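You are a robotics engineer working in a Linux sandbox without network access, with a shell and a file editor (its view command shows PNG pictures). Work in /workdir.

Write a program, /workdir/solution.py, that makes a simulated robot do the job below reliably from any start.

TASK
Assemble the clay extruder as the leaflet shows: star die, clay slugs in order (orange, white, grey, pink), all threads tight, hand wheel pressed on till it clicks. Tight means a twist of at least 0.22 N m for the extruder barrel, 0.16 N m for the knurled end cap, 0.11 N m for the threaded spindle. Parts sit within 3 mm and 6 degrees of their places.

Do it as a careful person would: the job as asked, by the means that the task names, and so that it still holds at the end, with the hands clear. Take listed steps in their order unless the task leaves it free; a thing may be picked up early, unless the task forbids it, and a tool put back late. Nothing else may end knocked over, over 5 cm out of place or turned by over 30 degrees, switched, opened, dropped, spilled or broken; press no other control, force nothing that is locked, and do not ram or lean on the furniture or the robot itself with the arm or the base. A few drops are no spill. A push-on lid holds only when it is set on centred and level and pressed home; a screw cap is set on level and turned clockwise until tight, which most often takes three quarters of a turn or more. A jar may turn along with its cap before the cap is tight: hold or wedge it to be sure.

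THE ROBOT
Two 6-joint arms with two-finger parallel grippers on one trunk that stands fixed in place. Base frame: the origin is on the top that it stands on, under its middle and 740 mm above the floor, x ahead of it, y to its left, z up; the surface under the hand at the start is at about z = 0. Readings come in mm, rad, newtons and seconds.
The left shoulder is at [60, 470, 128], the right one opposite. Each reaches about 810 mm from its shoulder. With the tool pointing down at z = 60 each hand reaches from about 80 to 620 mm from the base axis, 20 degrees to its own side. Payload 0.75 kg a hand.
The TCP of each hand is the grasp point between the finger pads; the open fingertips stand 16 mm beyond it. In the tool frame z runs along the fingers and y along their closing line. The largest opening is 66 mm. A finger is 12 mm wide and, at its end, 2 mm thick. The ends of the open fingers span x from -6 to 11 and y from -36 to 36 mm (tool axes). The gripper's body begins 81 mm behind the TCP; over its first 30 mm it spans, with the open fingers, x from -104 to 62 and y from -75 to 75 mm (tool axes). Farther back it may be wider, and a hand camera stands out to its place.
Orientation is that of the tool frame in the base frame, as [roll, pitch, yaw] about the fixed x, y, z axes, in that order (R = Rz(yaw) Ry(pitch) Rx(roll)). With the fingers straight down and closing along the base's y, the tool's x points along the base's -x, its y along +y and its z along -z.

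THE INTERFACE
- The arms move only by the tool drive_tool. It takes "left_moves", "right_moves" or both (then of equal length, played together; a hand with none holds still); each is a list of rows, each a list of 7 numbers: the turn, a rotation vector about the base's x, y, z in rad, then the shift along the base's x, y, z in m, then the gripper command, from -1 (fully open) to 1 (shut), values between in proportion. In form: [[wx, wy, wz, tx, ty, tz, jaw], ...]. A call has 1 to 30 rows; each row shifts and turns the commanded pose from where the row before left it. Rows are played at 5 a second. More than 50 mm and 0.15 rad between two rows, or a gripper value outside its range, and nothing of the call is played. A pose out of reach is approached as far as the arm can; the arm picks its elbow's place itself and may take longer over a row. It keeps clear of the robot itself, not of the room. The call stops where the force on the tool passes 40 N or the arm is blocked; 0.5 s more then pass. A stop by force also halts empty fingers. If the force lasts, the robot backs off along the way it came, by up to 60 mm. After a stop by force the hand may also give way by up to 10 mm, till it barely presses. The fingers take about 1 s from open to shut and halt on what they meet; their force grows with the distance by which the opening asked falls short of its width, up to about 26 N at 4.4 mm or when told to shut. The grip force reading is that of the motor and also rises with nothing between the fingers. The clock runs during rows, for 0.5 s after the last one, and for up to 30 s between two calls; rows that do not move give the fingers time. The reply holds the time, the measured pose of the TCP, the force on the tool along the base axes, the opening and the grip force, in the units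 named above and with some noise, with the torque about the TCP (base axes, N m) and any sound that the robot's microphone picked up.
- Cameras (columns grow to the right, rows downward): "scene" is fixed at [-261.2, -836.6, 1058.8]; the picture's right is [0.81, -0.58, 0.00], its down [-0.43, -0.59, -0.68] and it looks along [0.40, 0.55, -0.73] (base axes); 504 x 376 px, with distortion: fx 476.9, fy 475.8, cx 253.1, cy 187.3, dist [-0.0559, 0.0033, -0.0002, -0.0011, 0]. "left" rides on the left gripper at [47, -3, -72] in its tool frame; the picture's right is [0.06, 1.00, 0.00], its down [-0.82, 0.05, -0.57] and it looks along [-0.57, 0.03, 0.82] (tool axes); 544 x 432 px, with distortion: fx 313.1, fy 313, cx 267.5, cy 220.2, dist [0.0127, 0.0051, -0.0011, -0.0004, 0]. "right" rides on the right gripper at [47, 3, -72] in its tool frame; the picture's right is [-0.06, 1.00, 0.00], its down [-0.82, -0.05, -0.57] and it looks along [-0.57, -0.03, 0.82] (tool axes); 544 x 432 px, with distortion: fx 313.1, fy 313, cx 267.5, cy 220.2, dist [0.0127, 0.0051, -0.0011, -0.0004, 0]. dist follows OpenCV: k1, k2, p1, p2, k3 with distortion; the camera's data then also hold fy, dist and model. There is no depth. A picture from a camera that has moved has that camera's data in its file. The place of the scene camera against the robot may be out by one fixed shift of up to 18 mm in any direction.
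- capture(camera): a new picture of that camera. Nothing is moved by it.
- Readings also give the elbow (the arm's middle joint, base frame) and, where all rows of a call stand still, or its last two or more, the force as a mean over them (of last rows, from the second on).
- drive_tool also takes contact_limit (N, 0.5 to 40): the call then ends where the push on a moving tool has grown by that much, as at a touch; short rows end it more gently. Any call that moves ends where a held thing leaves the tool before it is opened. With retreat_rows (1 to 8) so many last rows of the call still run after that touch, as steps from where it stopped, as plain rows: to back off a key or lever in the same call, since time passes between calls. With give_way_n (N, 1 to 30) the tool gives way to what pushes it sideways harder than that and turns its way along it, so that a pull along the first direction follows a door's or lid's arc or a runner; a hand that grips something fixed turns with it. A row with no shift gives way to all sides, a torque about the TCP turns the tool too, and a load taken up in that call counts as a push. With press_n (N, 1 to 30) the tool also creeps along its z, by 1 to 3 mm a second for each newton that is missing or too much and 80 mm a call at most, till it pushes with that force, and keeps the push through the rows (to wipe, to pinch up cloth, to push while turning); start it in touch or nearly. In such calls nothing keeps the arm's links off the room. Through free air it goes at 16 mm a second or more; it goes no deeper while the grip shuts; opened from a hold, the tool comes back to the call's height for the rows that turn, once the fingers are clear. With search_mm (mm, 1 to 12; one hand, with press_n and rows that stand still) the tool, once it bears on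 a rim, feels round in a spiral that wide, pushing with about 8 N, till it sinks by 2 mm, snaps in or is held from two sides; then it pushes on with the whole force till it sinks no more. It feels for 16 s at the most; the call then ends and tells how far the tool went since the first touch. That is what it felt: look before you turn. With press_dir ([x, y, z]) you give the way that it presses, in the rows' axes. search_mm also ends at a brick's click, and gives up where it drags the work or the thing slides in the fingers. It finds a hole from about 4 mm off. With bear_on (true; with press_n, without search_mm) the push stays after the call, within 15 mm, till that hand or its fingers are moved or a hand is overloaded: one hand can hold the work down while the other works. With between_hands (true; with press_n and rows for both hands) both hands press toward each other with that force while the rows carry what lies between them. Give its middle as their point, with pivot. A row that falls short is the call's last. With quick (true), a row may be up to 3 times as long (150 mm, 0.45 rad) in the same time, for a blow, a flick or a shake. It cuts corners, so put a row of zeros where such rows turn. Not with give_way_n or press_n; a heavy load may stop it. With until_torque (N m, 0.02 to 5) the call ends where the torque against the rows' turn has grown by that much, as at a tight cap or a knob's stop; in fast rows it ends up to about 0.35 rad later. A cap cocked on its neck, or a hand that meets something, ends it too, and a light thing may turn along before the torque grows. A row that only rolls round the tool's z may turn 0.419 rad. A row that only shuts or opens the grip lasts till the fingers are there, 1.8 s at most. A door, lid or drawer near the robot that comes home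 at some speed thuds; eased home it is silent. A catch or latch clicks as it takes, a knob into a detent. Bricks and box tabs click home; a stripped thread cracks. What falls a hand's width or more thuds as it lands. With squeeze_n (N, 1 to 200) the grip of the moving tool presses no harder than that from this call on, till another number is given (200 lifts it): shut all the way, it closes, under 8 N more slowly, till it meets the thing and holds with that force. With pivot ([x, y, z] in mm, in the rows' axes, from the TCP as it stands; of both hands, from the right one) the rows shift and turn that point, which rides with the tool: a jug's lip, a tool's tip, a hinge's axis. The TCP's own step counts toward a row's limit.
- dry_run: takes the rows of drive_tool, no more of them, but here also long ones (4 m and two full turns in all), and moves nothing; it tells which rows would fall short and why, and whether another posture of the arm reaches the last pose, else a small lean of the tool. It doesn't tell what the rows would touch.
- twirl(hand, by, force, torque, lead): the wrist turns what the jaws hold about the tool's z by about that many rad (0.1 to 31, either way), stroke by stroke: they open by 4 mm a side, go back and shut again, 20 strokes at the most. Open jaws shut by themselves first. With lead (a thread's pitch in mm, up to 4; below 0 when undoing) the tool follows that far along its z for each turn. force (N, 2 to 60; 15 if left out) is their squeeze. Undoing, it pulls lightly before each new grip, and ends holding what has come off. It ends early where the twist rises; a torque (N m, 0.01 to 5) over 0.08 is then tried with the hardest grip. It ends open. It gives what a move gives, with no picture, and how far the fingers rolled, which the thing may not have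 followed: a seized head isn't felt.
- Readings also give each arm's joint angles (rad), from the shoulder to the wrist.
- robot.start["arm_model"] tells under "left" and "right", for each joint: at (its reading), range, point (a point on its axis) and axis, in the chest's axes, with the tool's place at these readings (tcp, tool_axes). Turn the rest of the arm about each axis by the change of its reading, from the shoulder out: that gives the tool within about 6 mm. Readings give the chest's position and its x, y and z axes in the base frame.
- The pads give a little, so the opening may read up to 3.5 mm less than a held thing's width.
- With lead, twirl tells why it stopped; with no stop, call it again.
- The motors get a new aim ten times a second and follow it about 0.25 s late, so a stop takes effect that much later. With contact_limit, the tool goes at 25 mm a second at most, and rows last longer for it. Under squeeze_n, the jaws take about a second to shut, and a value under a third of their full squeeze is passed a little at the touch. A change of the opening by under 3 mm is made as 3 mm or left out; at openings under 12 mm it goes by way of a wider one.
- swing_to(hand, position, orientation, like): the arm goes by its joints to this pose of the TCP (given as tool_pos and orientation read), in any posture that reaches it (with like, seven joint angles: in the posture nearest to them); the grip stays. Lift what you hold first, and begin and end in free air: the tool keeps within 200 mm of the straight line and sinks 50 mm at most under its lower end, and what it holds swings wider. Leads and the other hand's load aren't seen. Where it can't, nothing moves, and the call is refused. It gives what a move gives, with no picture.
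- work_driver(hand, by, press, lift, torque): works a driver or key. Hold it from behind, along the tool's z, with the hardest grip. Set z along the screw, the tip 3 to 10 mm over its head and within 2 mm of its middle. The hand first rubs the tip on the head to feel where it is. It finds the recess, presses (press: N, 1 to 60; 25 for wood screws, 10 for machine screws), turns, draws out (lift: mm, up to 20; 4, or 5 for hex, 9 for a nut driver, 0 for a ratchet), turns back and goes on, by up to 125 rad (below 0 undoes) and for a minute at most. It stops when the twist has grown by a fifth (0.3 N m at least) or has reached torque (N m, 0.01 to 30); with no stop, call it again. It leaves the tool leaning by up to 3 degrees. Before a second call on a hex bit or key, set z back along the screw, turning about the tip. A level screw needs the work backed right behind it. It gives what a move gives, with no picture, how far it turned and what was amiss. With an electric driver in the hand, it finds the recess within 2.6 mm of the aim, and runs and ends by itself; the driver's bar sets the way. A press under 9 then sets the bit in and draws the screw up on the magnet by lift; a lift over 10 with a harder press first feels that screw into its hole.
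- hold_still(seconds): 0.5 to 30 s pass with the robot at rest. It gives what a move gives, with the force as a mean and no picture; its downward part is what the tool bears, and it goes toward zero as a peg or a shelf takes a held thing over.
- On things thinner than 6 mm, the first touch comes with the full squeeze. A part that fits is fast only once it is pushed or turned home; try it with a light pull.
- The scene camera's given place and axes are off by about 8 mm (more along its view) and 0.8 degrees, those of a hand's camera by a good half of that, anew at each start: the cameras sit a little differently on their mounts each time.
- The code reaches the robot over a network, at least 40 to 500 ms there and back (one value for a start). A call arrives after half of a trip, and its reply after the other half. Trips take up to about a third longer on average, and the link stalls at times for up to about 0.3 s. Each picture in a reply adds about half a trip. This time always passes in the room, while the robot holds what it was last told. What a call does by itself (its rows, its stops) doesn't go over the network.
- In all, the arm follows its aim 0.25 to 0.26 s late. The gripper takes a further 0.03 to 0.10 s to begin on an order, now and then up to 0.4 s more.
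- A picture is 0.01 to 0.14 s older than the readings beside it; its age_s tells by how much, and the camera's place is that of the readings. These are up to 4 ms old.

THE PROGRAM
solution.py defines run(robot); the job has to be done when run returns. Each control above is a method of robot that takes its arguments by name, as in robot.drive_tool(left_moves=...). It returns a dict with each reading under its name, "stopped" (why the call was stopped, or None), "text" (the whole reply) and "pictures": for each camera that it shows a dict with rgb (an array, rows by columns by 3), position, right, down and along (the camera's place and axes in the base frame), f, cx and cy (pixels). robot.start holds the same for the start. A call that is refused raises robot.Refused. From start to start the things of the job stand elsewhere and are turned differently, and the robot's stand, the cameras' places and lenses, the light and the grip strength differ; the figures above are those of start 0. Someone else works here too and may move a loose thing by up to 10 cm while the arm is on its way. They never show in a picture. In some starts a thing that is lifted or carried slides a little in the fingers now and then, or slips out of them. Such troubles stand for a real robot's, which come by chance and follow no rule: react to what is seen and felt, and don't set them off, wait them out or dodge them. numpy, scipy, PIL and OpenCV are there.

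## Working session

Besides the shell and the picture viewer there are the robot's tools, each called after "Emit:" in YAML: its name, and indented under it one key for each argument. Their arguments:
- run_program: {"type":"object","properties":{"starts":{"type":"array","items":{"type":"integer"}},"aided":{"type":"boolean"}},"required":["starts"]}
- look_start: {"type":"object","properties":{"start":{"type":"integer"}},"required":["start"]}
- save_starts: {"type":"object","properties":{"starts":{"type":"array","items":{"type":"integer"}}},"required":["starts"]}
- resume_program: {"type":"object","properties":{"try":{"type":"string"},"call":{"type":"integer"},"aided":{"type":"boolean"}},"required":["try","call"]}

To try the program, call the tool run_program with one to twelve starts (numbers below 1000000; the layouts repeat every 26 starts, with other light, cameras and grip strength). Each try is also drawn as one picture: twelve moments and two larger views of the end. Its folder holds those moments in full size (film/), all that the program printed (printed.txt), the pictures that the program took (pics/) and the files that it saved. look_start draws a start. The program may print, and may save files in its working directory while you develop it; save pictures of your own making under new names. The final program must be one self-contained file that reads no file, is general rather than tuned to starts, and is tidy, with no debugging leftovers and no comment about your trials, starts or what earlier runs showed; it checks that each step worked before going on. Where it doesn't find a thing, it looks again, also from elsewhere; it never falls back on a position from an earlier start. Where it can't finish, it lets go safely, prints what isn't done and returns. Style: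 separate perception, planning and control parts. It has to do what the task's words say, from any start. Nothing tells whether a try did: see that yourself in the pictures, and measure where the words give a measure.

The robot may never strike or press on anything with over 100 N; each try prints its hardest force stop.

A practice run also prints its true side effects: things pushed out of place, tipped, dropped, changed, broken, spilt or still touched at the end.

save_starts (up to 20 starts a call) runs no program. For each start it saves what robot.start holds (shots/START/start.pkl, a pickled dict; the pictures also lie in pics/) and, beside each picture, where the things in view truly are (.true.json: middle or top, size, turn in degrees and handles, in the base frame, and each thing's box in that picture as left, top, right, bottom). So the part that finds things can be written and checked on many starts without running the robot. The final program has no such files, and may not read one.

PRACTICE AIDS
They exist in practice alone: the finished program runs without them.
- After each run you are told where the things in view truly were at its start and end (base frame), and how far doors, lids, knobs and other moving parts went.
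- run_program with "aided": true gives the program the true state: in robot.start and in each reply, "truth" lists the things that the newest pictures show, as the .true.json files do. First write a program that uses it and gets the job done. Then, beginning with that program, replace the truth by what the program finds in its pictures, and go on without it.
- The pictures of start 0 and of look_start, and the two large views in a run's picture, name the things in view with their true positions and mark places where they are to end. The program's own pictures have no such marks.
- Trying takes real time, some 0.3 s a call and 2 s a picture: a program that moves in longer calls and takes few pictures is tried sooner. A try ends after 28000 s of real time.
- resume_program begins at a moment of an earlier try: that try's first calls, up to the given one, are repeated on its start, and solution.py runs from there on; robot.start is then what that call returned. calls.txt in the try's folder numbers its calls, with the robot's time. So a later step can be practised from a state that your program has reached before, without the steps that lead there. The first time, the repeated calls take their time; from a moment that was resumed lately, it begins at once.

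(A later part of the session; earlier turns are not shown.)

Emit:
run_program:
  starts: [16,17,18,19,20,21,22,23]
  aided: true

```text
start 16: the program ran to its end; ended at 2056 s after 1038 calls; force stops 0; side effects: gun pink on the floor; picture: runs/068_start16/film.png
truly, at the start (base frame, mm): cast extruder stand middle [355.0, 166.0, 31.0], turned 174.0 degrees; six-sided die holder middle [133.0, 183.0, 18.0], turned -95.0 degrees; star die middle [241.0, 61.0, 14.0], turned -16.0 degrees; white clay slug middle [320.0, -321.0, 17.0], turned -126.0 degrees; grey clay slug middle [124.0, -27.0, 8.0], turned 121.0 degrees; pink clay slug middle [461.0, -84.0, 17.0], turned 35.0 degrees; extruder piston middle [356.0, -254.0, 18.0], turned -155.0 degrees; extruder barrel middle [470.0, 142.0, 26.0], turned 137.0 degrees; knurled end cap middle [362.0, -169.0, 21.0], turned 50.0 degrees; threaded spindle middle [487.0, -359.0, 20.0], turned -47.0 degrees; hand wheel middle [360.0, 332.0, 19.0], turned -52.0 degrees; spindle block middle [441.0, -270.0, 32.0], turned -90.0 degrees; extruder ware board middle [371.0, 0.0, 5.0], turned -90.0 degrees; square die middle [291.0, 325.0, 14.0], turned -90.0 degrees; clay extruder leaflet middle [644.0, 0.0, 133.0], turned -90.0 degrees
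truly, at the end (base frame, mm): cast extruder stand middle [300.0, -151.0, 31.0], turned 177.0 degrees; six-sided die holder middle [300.0, -151.0, 55.0], turned -124.0 degrees; pink clay slug middle [-242.0, 426.0, -732.0], turned 113.0 degrees; extruder piston middle [363.0, -261.0, 18.0], turned -152.0 degrees; extruder barrel middle [300.0, -151.0, 110.0], turned 107.0 degrees; knurled end cap middle [283.0, -251.0, 21.0], turned 47.0 degrees; threaded spindle middle [488.0, -361.0, 20.0], turned -34.0 degrees; hand wheel middle [360.0, 329.0, 19.0], turned -52.0 degrees; square die middle [291.0, 322.0, 14.0], turned -90.0 degrees; spindle block middle [441.0, -273.0, 32.0], turned -90.0 degrees; sealed red paint pot middle [666.0, -427.0, 31.0], turned -78.0 degrees; terracotta pinch bowl middle [666.0, 503.0, 26.0], turned -90.0 degrees
Trouble with 'bring the stand within reach': the cap was dropped on purpose
Trouble with 'screw the barrel tight': the barrel was dropped on purpose
Trouble with 'put the white slug in': the white slug was dropped on purpose
Trouble with 'put the pink slug in': the pink slug was dropped on purpose
Trouble with 'put the pink slug in': the pink slug is not in the barrel
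Trouble with 'put the pink slug in': the pink slug is not in the barrel
Trouble with 'put the pink slug in': the pink slug is not in the barrel
Trouble with 'put the pink slug in': the pink slug is not in the barrel
Not done: put the pink slug in; put the piston in; screw the cap tight; screw the spindle tight; press the hand wheel on

start 17: the program ran to its end; ended at 2070 s after 963 calls; force stops 0; side effects: none; picture: runs/068_start17/film.png
truly, at the start (base frame, mm): cast extruder stand middle [351.0, 0.0, 31.0], turned -90.0 degrees; six-sided die holder middle [291.0, 160.0, 27.0], turned -90.0 degrees; star die middle [151.0, 34.0, 5.0], turned 121.0 degrees; orange clay slug middle [322.0, -344.0, 17.0], turned 155.0 degrees; white clay slug middle [215.0, -265.0, 17.0], turned -10.0 degrees; grey clay slug middle [222.0, -20.0, 17.0], turned 139.0 degrees; pink clay slug middle [464.0, -134.0, 17.0], turned -139.0 degrees; extruder piston middle [328.0, -281.0, 18.0], turned -25.0 degrees; extruder barrel middle [451.0, 105.0, 26.0], turned 174.0 degrees; knurled end cap middle [458.0, -14.0, 21.0], turned -139.0 degrees; threaded spindle middle [437.0, -372.0, 20.0], turned -158.0 degrees; hand wheel middle [485.0, 225.0, 19.0], turned -58.0 degrees; spindle block middle [441.0, -270.0, 32.0], turned -90.0 degrees; extruder ware board middle [371.0, 0.0, 5.0], turned -90.0 degrees; clay extruder leaflet middle [648.0, 25.0, 133.0], turned -89.0 degrees; square die middle [291.0, 325.0, 14.0], turned -90.0 degrees
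truly, at the end (base frame, mm): cast extruder stand middle [308.0, -156.0, 31.0], turned -93.0 degrees; six-sided die holder middle [308.0, -155.0, 55.0], turned -154.0 degrees; pink clay slug middle [463.0, -136.0, 17.0], turned -139.0 degrees; extruder piston middle [327.0, -283.0, 18.0], turned -25.0 degrees; extruder barrel middle [308.0, -155.0, 110.0], turned -175.0 degrees; knurled end cap middle [457.0, -16.0, 21.0], turned -139.0 degrees; threaded spindle middle [436.0, -374.0, 20.0], turned 179.0 degrees; hand wheel middle [484.0, 223.0, 19.0], turned -58.0 degrees; square die middle [290.0, 323.0, 14.0], turned -90.0 degrees; spindle block middle [440.0, -272.0, 32.0], turned -90.0 degrees; sealed red paint pot middle [666.0, -427.0, 31.0], turned -78.0 degrees; terracotta pinch bowl middle [666.0, 503.0, 26.0], turned -90.0 degrees
Trouble with 'seat the die holder': the holder was dropped on purpose
Trouble with 'screw the barrel tight': the barrel was dropped on purpose
Trouble with 'put the orange slug in': the orange slug was dropped on purpose
Trouble with 'put the white slug in': the white slug was dropped on purpose
Trouble with 'put the grey slug in': the grey slug was dropped on purpose
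Trouble with 'put the grey slug in': the grey slug is not in the barrel
Trouble with 'put the grey slug in': the grey slug is not in the barrel
Trouble with 'put the grey slug in': the grey slug is not in the barrel
Trouble with 'put the grey slug in': the grey slug is not in the barrel
Not done: put the grey slug in; put the pink slug in; put the piston in; screw the cap tight; screw the spindle tight; press the hand wheel on

start 18: the program ran to its end; ended at 3056 s after 1314 calls; force stops 0; side effects: none; picture: runs/068_start18/film.png
truly, at the start (base frame, mm): cast extruder stand middle [356.0, -40.0, 31.0], turned 84.0 degrees; six-sided die holder middle [288.0, 83.0, 27.0], turned -88.0 degrees; star die middle [228.0, 189.0, 14.0], turned -80.0 degrees; orange clay slug middle [205.0, 52.0, 17.0], turned -169.0 degrees; white clay slug middle [263.0, -268.0, 17.0], turned -86.0 degrees; grey clay slug middle [311.0, -369.0, 17.0], turned -58.0 degrees; pink clay slug middle [378.0, -250.0, 17.0], turned -48.0 degrees; extruder piston middle [357.0, -444.0, 18.0], turned -2.0 degrees; extruder barrel middle [503.0, 3.0, 26.0], turned 114.0 degrees; knurled end cap middle [346.0, -184.0, 21.0], turned 167.0 degrees; threaded spindle middle [416.0, -438.0, 20.0], turned 101.0 degrees; hand wheel middle [431.0, 222.0, 19.0], turned 24.0 degrees; extruder ware board middle [372.0, -75.0, 5.0], turned -88.0 degrees; square die middle [283.0, 248.0, 14.0], turned -88.0 degrees; clay extruder leaflet middle [644.0, -50.0, 133.0], turned -90.0 degrees; spindle block middle [449.0, -343.0, 32.0], turned -88.0 degrees
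truly, at the end (base frame, mm): cast extruder stand middle [298.0, -161.0, 31.0], turned 83.0 degrees; six-sided die holder middle [298.0, -161.0, 55.0], turned -159.0 degrees; extruder barrel middle [298.0, -161.0, 110.0], turned 128.0 degrees; knurled end cap middle [298.0, -161.0, 159.0], turned 153.0 degrees; threaded spindle middle [298.0, -161.0, 200.0], turned 119.0 degrees; hand wheel middle [274.0, -124.0, 52.0], turned -7.0 degrees; spindle block middle [443.0, -345.0, 32.0], turned -88.0 degrees; square die middle [283.0, 247.0, 14.0], turned -88.0 degrees; terracotta pinch bowl middle [666.0, 453.0, 26.0], turned -90.0 degrees; sealed red paint pot middle [666.0, -477.0, 31.0], turned -78.0 degrees
Trouble with 'bring the stand within reach': the cap was dropped on purpose
Trouble with 'seat the die holder': the holder was dropped on purpose
Trouble with 'put the star die in': the star die was dropped on purpose
Trouble with 'screw the barrel tight': the barrel was dropped on purpose
Trouble with 'put the piston in': the piston slipped out of the right hand
Trouble with 'put the piston in': the piston was dropped on purpose
Trouble with 'screw the spindle tight': the spindle slipped out of the right hand
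Trouble with 'press the hand wheel on': the wheel was dropped on purpose
Trouble with 'press the hand wheel on': the wheel is not on the spindle
Trouble with 'press the hand wheel on': the wheel is not on the spindle
Trouble with 'press the hand wheel on': the wheel is not on the spindle
Trouble with 'press the hand wheel on': the wheel is not on the spindle
Not done: press the hand wheel on

start 19: the program ran to its end; ended at 2234 s after 928 calls; force stops 0; side effects: none; picture: runs/068_start19/film.png
truly, at the start (base frame, mm): cast extruder stand middle [351.0, 0.0, 31.0], turned -90.0 degrees; six-sided die holder middle [291.0, 160.0, 27.0], turned -90.0 degrees; star die middle [149.0, -61.0, 5.0], turned -64.0 degrees; orange clay slug middle [182.0, -160.0, 8.0], turned -42.0 degrees; white clay slug middle [242.0, -192.0, 17.0], turned 10.0 degrees; grey clay slug middle [259.0, -271.0, 17.0], turned 94.0 degrees; pink clay slug middle [485.0, 18.0, 17.0], turned -159.0 degrees; extruder piston middle [340.0, -120.0, 18.0], turned -92.0 degrees; extruder barrel middle [392.0, 145.0, 26.0], turned 152.0 degrees; knurled end cap middle [486.0, 140.0, 21.0], turned 0.0 degrees; threaded spindle middle [400.0, -379.0, 20.0], turned 141.0 degrees; hand wheel middle [440.0, 341.0, 19.0], turned 139.0 degrees; square die middle [291.0, 325.0, 14.0], turned -90.0 degrees; extruder ware board middle [371.0, 0.0, 5.0], turned -90.0 degrees; spindle block middle [441.0, -270.0, 32.0], turned -90.0 degrees; clay extruder leaflet middle [644.0, 0.0, 133.0], turned -90.0 degrees
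truly, at the end (base frame, mm): cast extruder stand middle [280.0, -126.0, 31.0], turned -90.0 degrees; six-sided die holder middle [280.0, -127.0, 55.0], turned 29.0 degrees; star die middle [280.0, -127.0, 59.0], turned 117.0 degrees; orange clay slug middle [183.0, -160.0, 8.0], turned -42.0 degrees; white clay slug middle [328.0, -304.0, 17.0], turned -19.0 degrees; grey clay slug middle [258.0, -272.0, 17.0], turned 94.0 degrees; pink clay slug middle [484.0, 17.0, 17.0], turned -159.0 degrees; extruder piston middle [336.0, -230.0, 18.0], turned -91.0 degrees; extruder barrel middle [25.0, -87.0, 17.0], turned 161.0 degrees; knurled end cap middle [485.0, 139.0, 21.0], turned 0.0 degrees; threaded spindle middle [400.0, -380.0, 20.0], turned 121.0 degrees; hand wheel middle [439.0, 340.0, 19.0], turned 139.0 degrees; square die middle [290.0, 324.0, 14.0], turned -90.0 degrees; spindle block middle [440.0, -271.0, 32.0], turned -90.0 degrees; sealed red paint pot middle [666.0, -427.0, 31.0], turned -78.0 degrees
Trouble with 'bring the stand within reach': the piston was dropped on purpose
Trouble with 'seat the die holder': the holder was dropped on purpose
Trouble with 'seat the die holder': the holder was dropped on purpose
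Trouble with 'put the star die in': the star die was dropped on purpose
Trouble with 'screw the barrel tight': the barrel was dropped on purpose
Trouble with 'screw the barrel tight': the barrel is not on the holder
Trouble with 'screw the barrel tight': the barrel is not on the holder
Trouble with 'screw the barrel tight': the barrel is not on the holder
Trouble with 'screw the barrel tight': the barrel is not on the holder
Not done: screw the barrel tight; put the orange slug in; put the white slug in; put the grey slug in; put the pink slug in; put the piston in; screw the cap tight; screw the spindle tight; press the hand wheel on

start 20: the program ran to its end; ended at 3018 s after 1556 calls; force stops 0; side effects: none; picture: runs/068_start20/film.png
truly, at the start (base frame, mm): cast extruder stand middle [351.0, 0.0, 31.0], turned -90.0 degrees; six-sided die holder middle [291.0, 160.0, 27.0], turned -90.0 degrees; star die middle [241.0, -21.0, 14.0], turned -28.0 degrees; orange clay slug middle [236.0, -91.0, 17.0], turned -71.0 degrees; white clay slug middle [113.0, -98.0, 8.0], turned 99.0 degrees; grey clay slug middle [319.0, -161.0, 17.0], turned -105.0 degrees; pink clay slug middle [392.0, 112.0, 17.0], turned 178.0 degrees; extruder piston middle [339.0, -403.0, 18.0], turned -12.0 degrees; extruder barrel middle [497.0, 8.0, 26.0], turned 16.0 degrees; knurled end cap middle [503.0, -158.0, 21.0], turned -20.0 degrees; threaded spindle middle [567.0, -228.0, 14.0], turned -122.0 degrees; hand wheel middle [493.0, 231.0, 19.0], turned 8.0 degrees; spindle block middle [441.0, -270.0, 32.0], turned -90.0 degrees; extruder ware board middle [371.0, 0.0, 5.0], turned -90.0 degrees; square die middle [291.0, 325.0, 14.0], turned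 -90.0 degrees; clay extruder leaflet middle [644.0, 0.0, 133.0], turned -90.0 degrees
truly, at the end (base frame, mm): cast extruder stand middle [335.0, -138.0, 31.0], turned -94.0 degrees; six-sided die holder middle [335.0, -138.0, 55.0], turned 84.0 degrees; extruder barrel middle [335.0, -138.0, 110.0], turned -27.0 degrees; knurled end cap middle [335.0, -138.0, 159.0], turned 22.0 degrees; threaded spindle middle [384.0, -221.0, 63.0], turned 42.0 degrees; hand wheel middle [493.0, 230.0, 19.0], turned 8.0 degrees; square die middle [291.0, 324.0, 14.0], turned -90.0 degrees; spindle block middle [439.0, -273.0, 32.0], turned -90.0 degrees; sealed red paint pot middle [666.0, -427.0, 31.0], turned -78.0 degrees
Trouble with 'bring the stand within reach': the grey slug was dropped on purpose
Trouble with 'seat the die holder': the holder was dropped on purpose
Trouble with 'seat the die holder': the holder was dropped on purpose
Trouble with 'seat the die holder': the holder slipped out of the left hand
Trouble with 'screw the barrel tight': the barrel slipped out of the right hand
Trouble with 'screw the barrel tight': the barrel was dropped on purpose
Trouble with 'screw the barrel tight': the barrel slipped out of the right hand
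Trouble with 'put the white slug in': the white slug was dropped on purpose
Trouble with 'put the pink slug in': the pink slug was dropped on purpose
Trouble with 'put the pink slug in': the pink slug slipped out of the right hand
Trouble with 'put the piston in': the piston was dropped on purpose
Trouble with 'put the piston in': the piston slipped out of the right hand
Trouble with 'screw the spindle tight': the spindle was dropped on purpose
Trouble with 'screw the spindle tight': the spindle is not on the cap
Trouble with 'screw the spindle tight': the spindle is not on the cap
Trouble with 'screw the spindle tight': the spindle is not on the cap
Trouble with 'screw the spindle tight': the spindle is not on the cap
Not done: screw the spindle tight; press the hand wheel on

start 21: the program ran to its end; ended at 2387 s after 1220 calls; force stops 0; side effects: gun piston on the floor; picture: runs/068_start21/film.png
truly, at the start (base frame, mm): cast extruder stand middle [360.0, 19.0, 31.0], turned -7.0 degrees; six-sided die holder middle [289.0, 169.0, 27.0], turned -92.0 degrees; star die middle [195.0, -56.0, 13.0], turned 126.0 degrees; orange clay slug middle [254.0, -63.0, 17.0], turned 8.0 degrees; white clay slug middle [233.0, -396.0, 17.0], turned -151.0 degrees; grey clay slug middle [215.0, -175.0, 17.0], turned 134.0 degrees; pink clay slug middle [509.0, -30.0, 17.0], turned 14.0 degrees; extruder piston middle [330.0, -293.0, 18.0], turned 10.0 degrees; extruder barrel middle [499.0, 109.0, 26.0], turned -130.0 degrees; knurled end cap middle [419.0, -140.0, 21.0], turned 29.0 degrees; threaded spindle middle [521.0, -260.0, 16.0], turned 17.0 degrees; hand wheel middle [389.0, 346.0, 19.0], turned 156.0 degrees; spindle block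 middle [427.0, -265.0, 32.0], turned -92.0 degrees; extruder ware board middle [364.0, 7.0, 5.0], turned -92.0 degrees; square die middle [293.0, 334.0, 14.0], turned -92.0 degrees; clay extruder leaflet middle [644.0, 0.0, 133.0], turned -90.0 degrees
truly, at the end (base frame, mm): cast extruder stand middle [290.0, -121.0, 31.0], turned 4.0 degrees; six-sided die holder middle [289.0, -121.0, 55.0], turned 4.0 degrees; pink clay slug middle [290.0, -120.0, 119.0], turned 148.0 degrees; extruder barrel middle [289.0, -121.0, 110.0], turned -29.0 degrees; knurled end cap middle [419.0, -141.0, 21.0], turned 29.0 degrees; threaded spindle middle [521.0, -261.0, 16.0], turned 18.0 degrees; hand wheel middle [389.0, 345.0, 19.0], turned 156.0 degrees; square die middle [293.0, 333.0, 14.0], turned -92.0 degrees; spindle block middle [427.0, -266.0, 32.0], turned -92.0 degrees; terracotta pinch bowl middle [666.0, 503.0, 26.0], turned -90.0 degrees; sealed red paint pot middle [666.0, -427.0, 31.0], turned -78.0 degrees
Trouble with 'bring the stand within reach': the grey slug was dropped on purpose
Trouble with 'seat the die holder': the holder was dropped on purpose
Trouble with 'seat the die holder': the holder was dropped on purpose
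Trouble with 'seat the die holder': the holder slipped out of the right hand
Trouble with 'put the star die in': the star die was dropped on purpose
Trouble with 'put the star die in': the star die slipped out of the right hand
Trouble with 'put the orange slug in': the orange slug was dropped on purpose
Trouble with 'put the pink slug in': the pink slug slipped out of the right hand
Trouble with 'put the pink slug in': the pink slug was dropped on purpose
Trouble with 'put the piston in': the piston was dropped on purpose
Trouble with 'put the piston in': the piston is not in the barrel
Trouble with 'put the piston in': the piston is not in the barrel
Trouble with 'put the piston in': the piston is not in the barrel
Trouble with 'put the piston in': the piston has caught in the mouth of the barrel
Not done: put the piston in; screw the cap tight; screw the spindle tight; press the hand wheel on

start 22: the program ran to its end; ended at 2109 s after 872 calls; force stops 0; side effects: none; picture: runs/068_start22/film.png
truly, at the start (base frame, mm): cast extruder stand middle [370.0, -120.0, 31.0], turned 92.0 degrees; six-sided die holder middle [291.0, 160.0, 27.0], turned -90.0 degrees; star die middle [140.0, 30.0, 5.0], turned 63.0 degrees; orange clay slug middle [83.0, -269.0, 8.0], turned -38.0 degrees; white clay slug middle [255.0, -133.0, 17.0], turned 176.0 degrees; grey clay slug middle [314.0, -382.0, 17.0], turned 11.0 degrees; pink clay slug middle [504.0, 80.0, 17.0], turned -121.0 degrees; extruder piston middle [328.0, -262.0, 18.0], turned 163.0 degrees; extruder barrel middle [390.0, 151.0, 26.0], turned -100.0 degrees; knurled end cap middle [478.0, -76.0, 21.0], turned 96.0 degrees; threaded spindle middle [387.0, -372.0, 20.0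], turned 15.0 degrees; hand wheel middle [421.0, 319.0, 19.0], turned 134.0 degrees; spindle block middle [441.0, -270.0, 32.0], turned -90.0 degrees; extruder ware board middle [371.0, 0.0, 5.0], turned -90.0 degrees; clay extruder leaflet middle [644.0, 0.0, 133.0], turned -90.0 degrees; square die middle [291.0, 325.0, 14.0], turned -90.0 degrees
truly, at the end (base frame, mm): cast extruder stand middle [292.0, -143.0, 31.0], turned 75.0 degrees; six-sided die holder middle [292.0, -143.0, 55.0], turned -107.0 degrees; extruder barrel middle [292.0, -143.0, 110.0], turned -129.0 degrees; knurled end cap middle [292.0, -143.0, 159.0], turned -48.0 degrees; threaded spindle middle [292.0, -143.0, 200.0], turned -24.0 degrees; hand wheel middle [292.0, -143.0, 252.0], turned 62.0 degrees; square die middle [290.0, 325.0, 14.0], turned -90.0 degrees; spindle block middle [437.0, -271.0, 32.0], turned -90.0 degrees; sealed red paint pot middle [666.0, -427.0, 31.0], turned -78.0 degrees; terracotta pinch bowl middle [666.0, 503.0, 26.0], turned -90.0 degrees
Trouble with 'screw the barrel tight': the barrel was dropped on purpose
Trouble with 'put the orange slug in': the orange slug was dropped on purpose
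Trouble with 'put the pink slug in': the pink slug was dropped on purpose
Trouble with 'put the piston in': the piston was dropped on purpose
Trouble with 'screw the cap tight': the cap was dropped on purpose
The extruder is assembled.

start 23: the program ran to its end; ended at 2774 s after 1200 calls; force stops 1, the hardest at 40 N; side effects: none; picture: runs/068_start23/film.png
truly, at the start (base frame, mm): cast extruder stand middle [350.0, -10.0, 31.0], turned -91.0 degrees; six-sided die holder middle [124.0, 71.0, 18.0], turned 46.0 degrees; star die middle [256.0, 155.0, 14.0], turned -93.0 degrees; orange clay slug middle [268.0, -416.0, 17.0], turned 91.0 degrees; white clay slug middle [210.0, -401.0, 17.0], turned -112.0 degrees; grey clay slug middle [250.0, -67.0, 17.0], turned -128.0 degrees; pink clay slug middle [372.0, -159.0, 17.0], turned -95.0 degrees; extruder piston middle [328.0, -321.0, 18.0], turned 80.0 degrees; extruder barrel middle [473.0, -28.0, 26.0], turned -87.0 degrees; knurled end cap middle [361.0, 134.0, 21.0], turned 31.0 degrees; threaded spindle middle [510.0, -276.0, 20.0], turned -121.0 degrees; hand wheel middle [464.0, 222.0, 19.0], turned 164.0 degrees; extruder ware board middle [370.0, -10.0, 5.0], turned -91.0 degrees; spindle block middle [436.0, -281.0, 32.0], turned -91.0 degrees; clay extruder leaflet middle [644.0, 0.0, 133.0], turned -90.0 degrees; square die middle [294.0, 316.0, 14.0], turned -91.0 degrees
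truly, at the end (base frame, mm): cast extruder stand middle [355.0, -149.0, 31.0], turned -91.0 degrees; six-sided die holder middle [355.0, -149.0, 55.0], turned -32.0 degrees; extruder barrel middle [355.0, -149.0, 110.0], turned -84.0 degrees; knurled end cap middle [355.0, -149.0, 159.0], turned -36.0 degrees; threaded spindle middle [355.0, -149.0, 200.0], turned 53.0 degrees; hand wheel middle [355.0, -149.0, 252.0], turned 90.0 degrees; square die middle [294.0, 315.0, 14.0], turned -91.0 degrees; spindle block middle [436.0, -284.0, 32.0], turned -91.0 degrees; terracotta pinch bowl middle [666.0, 503.0, 26.0], turned -90.0 degrees
Trouble with 'seat the die holder': the holder was dropped on purpose
Trouble with 'screw the barrel tight': the barrel was dropped on purpose
Trouble with 'put the orange slug in': the orange slug was dropped on purpose
Trouble with 'put the white slug in': the white slug was dropped on purpose
Trouble with 'put the grey slug in': the grey slug was dropped on purpose
Trouble with 'put the grey slug in': the fingers closed to 49 mm, which is not the width of the grey slug
Trouble with 'put the pink slug in': the pink slug was dropped on purpose
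Trouble with 'put the piston in': the piston was dropped on purpose
Trouble with 'screw the spindle tight': the spindle was dropped on purpose
Trouble with 'screw the spindle tight': stopped in row 8 (right hand): the force on the tool passed its limit at 40 N (the readings are from after the stop); the commanded pose is now the measured one
Trouble with 'screw the spindle tight': the spindle was dropped on purpose
The extruder is assembled.
```

```bash
cd /workdir/dev; for s in 17 18 19 20; do echo "== $s"; grep -v "settle\|fits\|SHORT" ../runs/068_start$s/log.txt | awk '/INJECT/{b=""} {b=b"\n"$0} END{print b}' | cut -c1-260 | head -9; grep END ../runs/068_start$s/log.txt | grep -o "'grey slug[^)]*)" ; ls ../runs/068_start$s | grep "^w" | tail -19 | tr '\n' ' '; done; grep -B12 -A3 "force on the tool" ../runs/068_start23/log.txt | grep -v "settle\|fits" | cut -c1-220
```

```text
== 17

INJECT grey slug [ 277.1 -117.2  188.1] tilt 0.8 yaw 45.1
  #490 HEARD thud
TROUBLE put the grey slug in the grey slug was dropped on purpose 
FOUND shift [-1.64  3.34  0.  ] stand q0.60 ; block q1.04 ; cap q0.99 ; pink slug q0.85 ; wheel q1.19 !![ 1. -5.  0.] at [483. 221.  19.]; square die q0.96 !![ 2. -4.  0.] at [290. 322.  14.]; piston q1.06 ; grey slug MISSING; spindle q0.43 !![-3.  1. -0.] at 
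FOUND shift [-1.64  3.34  0.  ] grey slug MISSING
FOUND shift [-1.64  3.34  0.  ] grey slug MISSING
  peek grey slug T[-37, 18, 14] y44 t90 [-5, 33]
  in tube grey slug [ -1.  -2. -18.] 0.86
'grey slug': ([-37.0, 18.0, 14.0], 90)
w001_survey.pkl w006_near.pkl w009_recover.pkl w024_recover.pkl w040_recover.pkl w042_near.pkl w054_recover.pkl w063_recover.pkl w064_again.pkl w065_again.pkl w068_recover.pkl w069_again.pkl w070_again.pkl w073_recover.pkl w074_again.pkl w075_again.pkl w078_recover.pkl w079_again.pkl w080_again.pkl == 18

INJECT wheel [ 272.6 -118.1  282.7] tilt 0.6 yaw 45.5
  #891 HEARD thud
TROUBLE press the hand wheel on the wheel was dropped on purpose 
FOUND shift [2.94 5.5  0.  ] stand q0.55 ; block q1.01 ; wheel MISSING; square die q0.86 !![-7. -2. -0.] at [279. 250.  14.]
FOUND shift [2.94 5.5  0.  ] wheel MISSING
FOUND shift [2.94 5.5  0.  ] wheel MISSING
  on hub -7.69134155098709 tool [ 302.3 -152.7  269.3] tilt 0.2 yaw -127.4 F [2.07, 3.12, 2.13] M [-0.08, 0.01, -0.01] op 0.0 T[274, -124, 52] y-6 t70 [18, 86]
TROUBLE press the hand wheel on the wheel is not on the spindle 
'grey slug': ([299.0, -162.0, 103.0], 0)
w008_near.pkl w011_recover.pkl w020_recover.pkl w029_recover.pkl w081_recover.pkl w084_recover.pkl w110_recover.pkl w128_recover.pkl w129_again.pkl w130_again.pkl w131_recover.pkl w132_again.pkl w133_again.pkl w134_recover.pkl w135_again.pkl w136_again.pkl w137_recover.pkl w138_again.pkl w139_again.pkl == 19

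INJECT barrel [ 260.7 -141.   230.8] tilt 1.1 yaw -80.3
TROUBLE screw the barrel tight the barrel was dropped on purpose 
FOUND shift [-1.37  4.89 -0.  ] stand q0.56 ; block q1.14 ; cap q0.98 ; orange slug q0.80 ; pink slug q0.82 ; wheel q1.26 !![-4. -1. -0.] at [433. 344.  19.]; square die q0.95 !![-4. -2. -0.] at [285. 327.  14.]; piston q1.02 ; white slug q0.86 ; grey slug q0.
FOUND shift [-1.37  4.89 -0.  ] barrel MISSING
FOUND shift [-1.37  4.89 -0.  ] barrel MISSING
  gauge barrel [ 1.43 -1.32  4.91] was 3.2 0.16 T[25, -87, 17] y161 t90 [-4, 38]
TROUBLE screw the barrel tight the barrel is not on the holder 
FOUND shift [-0.81  4.9   0.  ] stand q0.56 ; block q1.15 ; cap q0.97 ; orange slug q0.78 ; pink slug q0.84 ; wheel q1.26 !![-5. -1. -1.] at [433. 344.  18.]; square die q0.98 !![-5. -2. -0.] at [285. 327.  14.]; piston q1.06 ; white slug q0.88 ; grey slug q0.
'grey slug': ([258.0, -272.0, 17.0], 0)
w004_recover.pkl w009_near.pkl w012_recover.pkl w015_recover.pkl w023_near.pkl w028_near.pkl w043_recover.pkl w062_recover.pkl w063_again.pkl w064_again.pkl w066_recover.pkl w067_again.pkl w068_again.pkl w070_recover.pkl w071_again.pkl w072_again.pkl w074_recover.pkl w075_again.pkl w076_again.pkl == 20

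INJECT spindle [ 385.2 -223.1  169.3] tilt 0.4 yaw 32.7
  #1095 HEARD thud
TROUBLE screw the spindle tight the spindle was dropped on purpose 
FOUND shift [ 1.81 -2.03  0.  ] stand q0.66 ; block q0.95 ; wheel q1.03 ; square die q0.86 ; spindle MISSING
FOUND shift [ 1.81 -2.03  0.  ] spindle MISSING
FOUND shift [ 1.81 -2.03  0.  ] spindle MISSING
  gauge spindle [-0.48  1.57 13.73] was 10.3 0.09 T[384, -221, 63] y42 t0 [9, 117]
TROUBLE screw the spindle tight the spindle is not on the cap 
'grey slug': ([334.0, -138.0, 103.0], 0)
w064_recover.pkl w069_near.pkl w091_recover.pkl w106_recover.pkl w108_recover.pkl w118_recover.pkl w121_recover.pkl w145_recover.pkl w146_again.pkl w147_again.pkl w149_recover.pkl w150_again.pkl w151_again.pkl w153_recover.pkl w154_again.pkl w155_again.pkl w157_recover.pkl w158_again.pkl w159_again.pkl relay spindle tool [ 283.8 -349.8   36.3] tilt 31.2 yaw -155.9 held [-69.9   0.   64. ] tilt 55.0 yaw 180.0 52
hover spindle right [ 266.  -372.7   85.1] tilt 31.1 yaw -155.8 seen [ 360.  -298.2   14.9] tilt 84.2 yaw -33.7 moved [-0.73  0.66  0.14] q 0.58 T[318, -326, 20] y-49 t84 [-6, 45]
  gripped 27.0 24.7 held [-68.6   0.8  64.7] tilt 54.3 yaw 179.0 T[318, -326, 20] y-49 t84 [-5, 45]
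  in hand [-71.1   0.8  64.7] tilt 53.9 yaw 177.9 [ 0.81 -0.01 -0.59] 0.50 opening 27.0 at [ 357.9 -297.6   57.6] tilt 83.1 yaw -26.7 T[317, -327, 64] y-49 t84 [39, 90]
set down spindle standing [ 431.8 -281.1   13.7] tilt 0.0 yaw -43.5 [ 439.3 -288.2  109.3] tilt 53.9 yaw 134.5
INJECT spindle [ 467.9 -248.6   72.7] tilt 2.5 yaw -43.4
TROUBLE screw the spindle tight the spindle was dropped on purpose 
FOUND shift [-3.84  1.26  0.  ] stand q0.63 ; block q1.04 ; wheel q1.15 ; square die q0.95 ; spindle q0.51 !![5. 1. 0.] at [ 637. -358.   11.]
relay spindle tool [ 639.8 -396.5   27.5] tilt 31.0 yaw -74.1 held [-69.9   0.   64. ] tilt 55.0 yaw 180.0 52
hover spindle right [ 635.3 -427.4   77. ] tilt 30.7 yaw -74.2 seen [ 627.7 -304.     6.1] tilt 84.0 yaw 159.5 moved [-1.55  0.84  0.49] q 0.56 T[636, -360, 11] y8 t84 [-12, 33]
  #955 drive_tool {} STOPPED stopped in row 8 (right hand): the force on the tool passed its limit at 40 N (the readings are from after the stop); the commanded pose is now the measured one
TROUBLE screw the spindle tight stopped in row 8 (right hand): the force on the tool passed its limit at 40 N (the readings are from after the stop); the commanded pose is now the measured one 
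FOUND shift [-2.67  3.77  0.  ] stand q0.63 ; block q1.07 ; wheel q1.16 ; square die q0.93 ; spindle q0.50 !![-3. -3.  0.] at [ 631. -359.   11.]
relay spindle tool [ 633.9 -396.2   24.8] tilt 30.9 yaw -73.8 held [-69.9   0.   61. ] tilt 55.0 yaw 180.0 40
hover spindle right [ 628.6 -424.2   66.1] tilt 30.1 yaw -74.4 seen [ 627.8 -303.8    5.9] tilt 83.8 yaw 158.9 moved [5.17 2.37 0.73] q 0.54 T[636, -360, 11] y8 t84 [-12, 33]
```

```bash
cd /workdir/dev; ls src; wc -l src/*; grep -n "def outlines_from_above" -A60 src/50_find.py | head -120
```

```text
10_geometry.py
20_robot.py
30_things.py
40_views.py
45_fit.py
50_find.py
55_measure.py
60_plan.py
70_arm.py
80_job.py
90_assembly.py
   183 src/10_geometry.py
    80 src/20_robot.py
    74 src/30_things.py
   232 src/40_views.py
   112 src/45_fit.py
   393 src/50_find.py
    54 src/55_measure.py
   450 src/60_plan.py
   170 src/70_arm.py
   273 src/80_job.py
   360 src/90_assembly.py
  2381 total
187:def outlines_from_above(name):
188-    """Sets of orientations in which a thing may rest and looks alike from above, each with the height to look at."""
189-    if name == "barrel":
190-        return [([lying(yaw) for yaw in range(0, 180, 6)], 26), ([np.eye(3)], 102)]
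191-    if name == "spindle":
192-        return [([lying(yaw, name) for yaw in range(0, 360, 5)], 18)]
193-    if name == "holder":
194-        return [([np.eye(3)], 36), ([rot_y(np.pi)], 40)]
195-    turns = [rot_z(yaw * DEG) for yaw in range(0, {"stand": 180, "block": 90}.get(name, 1), 10)]
196-    return [(turns, {"block": 50, "star die": 14, "square die": 16}.get(name, 23))]
197-
198-
199-def footprint(name, R):
200-    """A filter that answers to a thing's outline from above, with nothing like it about."""
201-    outlines = [apply(about_middle(name, [0, 0, 0], R), solid.corners)[:, :2] / MAP_STEP for solid in SHAPES[name]]
202-    half = int(max(np.abs(o).max() for o in outlines)) + 7
203-    mask = np.zeros((2 * half + 1,) * 2, np.uint8)
204-    for outline in outlines:
205-        cv2.fillConvexPoly(mask, cv2.convexHull(np.round(outline[:, ::-1] + half).astype(np.int32)), 1)
206-    band = cv2.dilate(mask, np.ones((11, 11))) - cv2.dilate(mask, np.ones((3, 3)))
207-    return (mask / mask.sum() - band / band.sum()).astype(np.float32)
208-
209-
210-def within_reach(points):
211-    """Which points of the table lie where a hand can get to."""
212-    x, y = points[..., 0], np.abs(points[..., 1])
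213-    return (np.hypot(x - 60, y - 470) < 720) & (np.hypot(x, y) > 85) & (x < 645) & (y < 525) & ((x > 180) | (y < 345))
214-
215-
216-def guesses(scene, name, map_of, tint=None, lower=0):
217-    """Rough poses where the maps of the table show a thing's outline, in its own tint or another."""
218-    for turns, height in outlines_from_above(name):
219-        grid, votes, _ = map_of(tint or looks(name, pose(R=turns[0]))[1], height - lower)
220-        answers = np.array([cv2.filter2D(votes, -1, footprint(name, R)) for R in turns])
221-        best = answers.max(0) * within_reach(grid)
222-        peaks = np.argwhere((best == cv2.dilate(best, np.ones((13, 13)))) & (best > max(0.12, 0.35 * best.max())))
223-        for row, col in sorted(peaks, key=lambda p: -best[tuple(p)])[:6]:
224-            point = grid[row, col].astype(float)
225-            yield resting(name, point, turns[answers[:, row, col].argmax()], scene.level(point, name))
226-    if name == "spindle" and "block" in scene.poses:
227-        yield pose(apply(scene.poses["block"], BLOCK_FLOOR * UP))
228-    if name == "holder" and "stand" in scene.poses:  # it may have fallen into the pocket or onto its rim
229-        yield from (scene.seat(name), pose(scene.top("stand")))
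230-
231-
232-def propped_up(scene, name, T, slack):
233-    """The attitudes of a long part that leans on the stand's tube or on the block's edge."""
234-    middle = apply(T, [0, 0, height_of(name) / 2])
235-    for prop in ("stand", "block"):
236-        if prop in scene.poses and scene.inside(prop, middle) > -40:
237-            yield shifted(T, 9 * UP), (2.2 * slack, slack, 0.8 * slack, 0, slack, 4), 0.8
238-            inwards = scene.middle(prop) - middle
239-            inwards = unit((inwards if prop == "stand" else T[:3, 2] * (T[:2, 2] @ inwards[:2])) * [1, 1, 0])
240-            for slope, way, rise in itertools.product((0.35, 0.6, 0.9), (1, -1)[:1 + (name == "spindle")], (0, 10)):
241-                R = turn_onto(UP, way * (inwards + slope * UP))
242-                yield resting(name, middle, R, scene.poses[prop][2, 3] + rise), (2 * slack, slack, 3, 0, 5, 9), 0.95
243-
244-
245-def attitudes(scene, name, T, slack):
246-    """The ways in which a thing may rest near a guess: a pose, how far off it may be, and how likely it is."""
247-    middle, width = apply(T, [0, 0, height_of(name) / 2]), 2 * max(solid.high[0] for solid in SHAPES[name])
```

```bash
cd /workdir/dev; sed -n 245,393p src/50_find.py; cat t24.py
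```

```text
def attitudes(scene, name, T, slack):
    """The ways in which a thing may rest near a guess: a pose, how far off it may be, and how likely it is."""
    middle, width = apply(T, [0, 0, height_of(name) / 2]), 2 * max(solid.high[0] for solid in SHAPES[name])
    level = scene.level(middle, name)
    if name not in PARTS:
        yield T, (slack, slack, 0.5, 0, 0, 1.3 * slack * (name != "square die")), 1.0
    elif name == "holder" and middle[2] > level + 30:
        yield T, (slack, slack, 3, 5, 5, 0), 1.0
    elif name in BALANCE and on_end(T):
        yield T, (slack, slack, 0.5, 0, 0, 0), 1.0
    elif name in BALANCE:
        yield laid(scene, name, T), (2.2 * slack, slack, 0.7, 0, 0.7, 4), 1.0
        yield T, (2.2 * slack, slack, 0.6 * slack, 0, 0.8 * slack, 4), 0.8
        yield from propped_up(scene, name, T, slack)
    else:
        yield resting(name, middle, np.eye(3), level), (slack, slack, 0.5, 0, 0, 0), 1.0
        if not PARTS[name].either_way_up:
            yield resting(name, middle, rot_y(np.pi), level), (slack, slack, 0.5, 0, 0, 0), 1.0
        for under in ("board", "stand"):
            if under in scene.poses and abs(scene.inside(under, middle)) < width / 2 + 3:
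                low = scene.poses[under][2, 3]
                other = low if level > low + 3 else low + SHAPES[under][0].high[2]
                yield resting(name, middle, np.eye(3), other), (slack, slack, 0.5, 0, 0, 0), 1.0
                for slope in (20, 31, 42):
                    R = turn_onto(np.array([1.0, 0, 0]), scene.way_off(under, middle)) @ rot_y(slope * DEG)
                    yield resting(name, middle, R, low), (slack, slack, 0.7, 1.5, 5, 0), 0.96
        for yaw in range(0, 180 if PARTS[name].either_way_up else 360, 30) if name != "star die" else ():
            yield resting(name, middle, lying(yaw), level), (slack, slack, 1, 0, 0, 15), 0.85 if name in SLUGS else 0.7


def best_views(views, name, T, count=5):
    """The views that show most of a thing from nearest by."""
    points = apply(T, np.vstack([solid.corners for solid in SHAPES[name]]))

    def merit(view):
        return view.shows(view.project(points)).mean() / np.linalg.norm(points.mean(0) - view.eye)
    return sorted((v for v in views if merit(v) > 0), key=merit, reverse=True)[:count]


def bore_belies(T, views):
    """Whether the views show the other face of the wheel than this pose would: only its foot has a dark bore."""
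    wrong = []
    for view in views:
        facing = unit(view.eye - T[:3, 3]) @ T[:3, 2]
        inner, outer = (view.project(apply(T, ring(radius, height_of("wheel") * (facing > 0), 16))) for radius in (4, 10))
        if abs(facing) > 0.6 and view.shows(outer).all():
            dark = np.median(sample(view.smooth, inner)) + 10 < 0.75 * (np.median(sample(view.smooth, outer)) + 10)
            wrong.append(dark == (facing > 0))
    return sum(wrong) > len(wrong) / 2


def refine(scene, name, guess, views, slack, doubt=None):
    """Fits a thing that rests within slack mm of a guess: its pose and how well it fits.

    With a doubt, the guess's own tilt is preferred, and others count only for that share.
    """
    middle = apply(guess, [0, 0, height_of(name) / 2])
    views, fits = best_views(views, name, guess), []
    if not views:
        return guess, 0.0
    others = [(SHAPES[n], T) for n, T in scene.poses.items()
              if n not in (name, "board") and np.linalg.norm(T[:2, 3] - middle[:2]) < 130]
    ways = list(attitudes(scene, name, guess, slack))
    if doubt is not None:
        ways = [(guess, (*ways[0][1][:3], 0, 0, 4), 1.0)] + [
            (T, spread, likely * (0.95 if T[:3, 2] @ guess[:3, 2] < -0.99 else doubt)) for T, spread, likely in ways]
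    for T, spread, likely in ways:
        about = pose(apply(T, [0, 0, height_of(name) / 2]), rot_z(math.atan2(T[1, 2], T[0, 2])))
        T, support = fit_shape(shape_seen(name, T, views[0]), T, views, spread, others, about, TINTS[name])
        amiss = (scene.sunk(name, T) > 5 or (name == "wheel" and bore_belies(T, views))
                 or (name == "holder" and tint_contrast(name, T, views) < 0.15))
        fits.append((support * likely * (0.6 if amiss else 1.0), len(fits), T))
    support, _, T = max(fits)
    return T, support * float(ramp(tint_contrast(name, T, views), 0.0, 0.45))


def find_board(specks, views):
    """The board's pose, roughly from the heights of the table's specks, then from its edges."""
    high = specks[:, 2] > BOARD[2] / 2
    centres = ground_grid((250, 450), (-150, 150), 4.0, 0.0).reshape(-1, 3).astype(float)
    wrong = (np.all(np.abs(specks[:, :2] - centres[:, None, :2]) < BOARD[:2] / 2, axis=2) != high).sum(1)
    return fit_shape(SHAPES["board"], pose(centres[wrong <= wrong.min() + 2].mean(0)), views, (10, 16, 0, 0, 0, 2))[0]


def find_leaflet(views):
    """The leaflet's pose, from the wide pale face behind the board; None if it isn't seen."""
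    grid, votes, _ = tint_from_above(views, [view.open_area for view in views], "pale", 3.0)
    width, depth = int(420 / MAP_STEP), int(25 / MAP_STEP)
    step = np.full((2 * depth + 1, width + 2 * depth + 1), -1.0, np.float32)
    step[depth:, depth:-depth] = 1
    answer = cv2.filter2D(votes, -1, step / (width * depth))
    row, col = np.unravel_index(answer.argmax(), answer.shape)
    if answer[row, col] < 0.2:
        return None
    return fit_shape(SHAPES["leaflet"], pose([*grid[row, col, :2], 0]), views, (6, 10, 0, 0, 0, 3))[0]


def find_group(scene, views, names, also_on=(), least=0.33):
    """Finds things of one tint, the best fits first, where nothing else is known to be."""
    masks = [unexplained(scene, view, also_on) for view in views]
    map_of = cache(partial(tint_from_above, views, masks))
    for way in (None, 0), (None, 13), ("any", 0), (None, -40):  # only its flanks may show the tint, or it may lie high
        fits = [(name, *refine(scene, name, T, views, 5))
                for name in names if name not in scene.poses for T in guesses(scene, name, map_of, *way)]
        scene.fits = getattr(scene, 'fits', []) + fits  #DEV
        for name, T, quality in sorted(fits, key=lambda fit: -fit[2]):
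            middle = apply(T, [0, 0, height_of(name) / 2])
            ruled_out = any(n == name and np.linalg.norm(middle - place) < 15 for n, place in scene.ruled_out)
            apart = scene.gaps(np.r_[middle, 0][None], ["stand"] * (name == "holder"))[0] > 3
            if quality > least and name not in scene.poses and apart and not ruled_out:
                scene.poses[name] = T
                scene.quality[name] = quality  #DEV
        least = max(least, 0.4)


def find_things(scene, views, names):
    """Looks for these things in the views and enters those that it finds in the scene."""
    if "stand" in names and scene.assembled:
        bare = Scene()
        bare.poses["board"] = scene.poses["board"]
        find_group(bare, views, ["stand"])
        scene.move("stand", bare.poses.get("stand", scene.poses["stand"]))
        names = [name for name in names if name != "stand"]
    for name in set(names) & set(scene.poses):
        scene.remove(name)
    for _, group in itertools.groupby((n for n in TINTS if n in names), key=lambda n: (TINTS[n], n == "spindle")):
        find_group(scene, views, list(group))
    for name in names:
        if name in PARTS and name not in scene.poses and name != "spindle":  # the stand's label looks like the spindle
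            find_group(scene, views, [name], also_on=["stand"], least=0.45)
    for name, axis in scene.ends_known.items():
        if name in names and name in scene.poses and axis @ scene.poses[name][:3, 2] < 0:
            scene.poses[name] = upended(name, scene.poses[name])
    if set(PALE_SLUGS) <= set(names):  # they can be told apart only side by side
        found = [scene.poses.pop(name) for name in PALE_SLUGS if name in scene.poses]
        if len(found) == 2:
            scene.lights = [lightness(T, exposures(views)) / 3 for T in found]  #DEV
            scene.poses.update(zip(PALE_SLUGS, sorted(found, key=partial(lightness, exposure=exposures(views)), reverse=True)))


def find_clutter(scene, views):
    """Points on whatever else stands on the table."""
    grid, votes, weights = tint_from_above(views, [unexplained(scene, view) for view in views], "odd", 30.0)
    solid = cv2.morphologyEx(((votes > 0.75) & (weights > 0.5)).astype(np.uint8), cv2.MORPH_OPEN, np.ones((7, 7)))
    points = grid[::4, ::4][solid[::4, ::4] > 0].astype(float)
    points = np.array([p for p in points if scene.gaps(np.r_[p, 0][None])[0] > 15]).reshape(-1, 3)
    return np.vstack([points + [0, 0, rise] for rise in (-15, 10, 35)])


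from data import *
n=sys.argv[1]
for f in sys.argv[2:]:
    views,kins,sc,truth=lw(f); sc.fits=[]; sc.ruled_out=[]; t0=time.time()
    sc.poses.pop(n,None)
    c=np.array(truth[n]['centre'])
    masks=[unexplained(sc,v) for v in views]; map_of=cache(partial(tint_from_above,views,masks))
    print(f,truth[n]['centre'],truth[n]['tilt'],truth[n]['yaw'])
    for way in (None, 0), (None, 13), ("any", 0), (None, -40):
        for T in guesses(sc,n,map_of,*way):
            m=apply(T,[0,0,height_of(n)/2]); T2,q=refine(sc,n,T,views,5); m2=apply(T2,[0,0,height_of(n)/2])
            if q>0.25 or np.linalg.norm((m-c)[:2])<40: print('  ',way,'guess',m,T[:3,2],'->',m2,T2[:3,2],'%.2f'%q,'OK' if np.linalg.norm(m2-c)<7 else '')
    print('  %.0fs'%(time.time()-t0))
```

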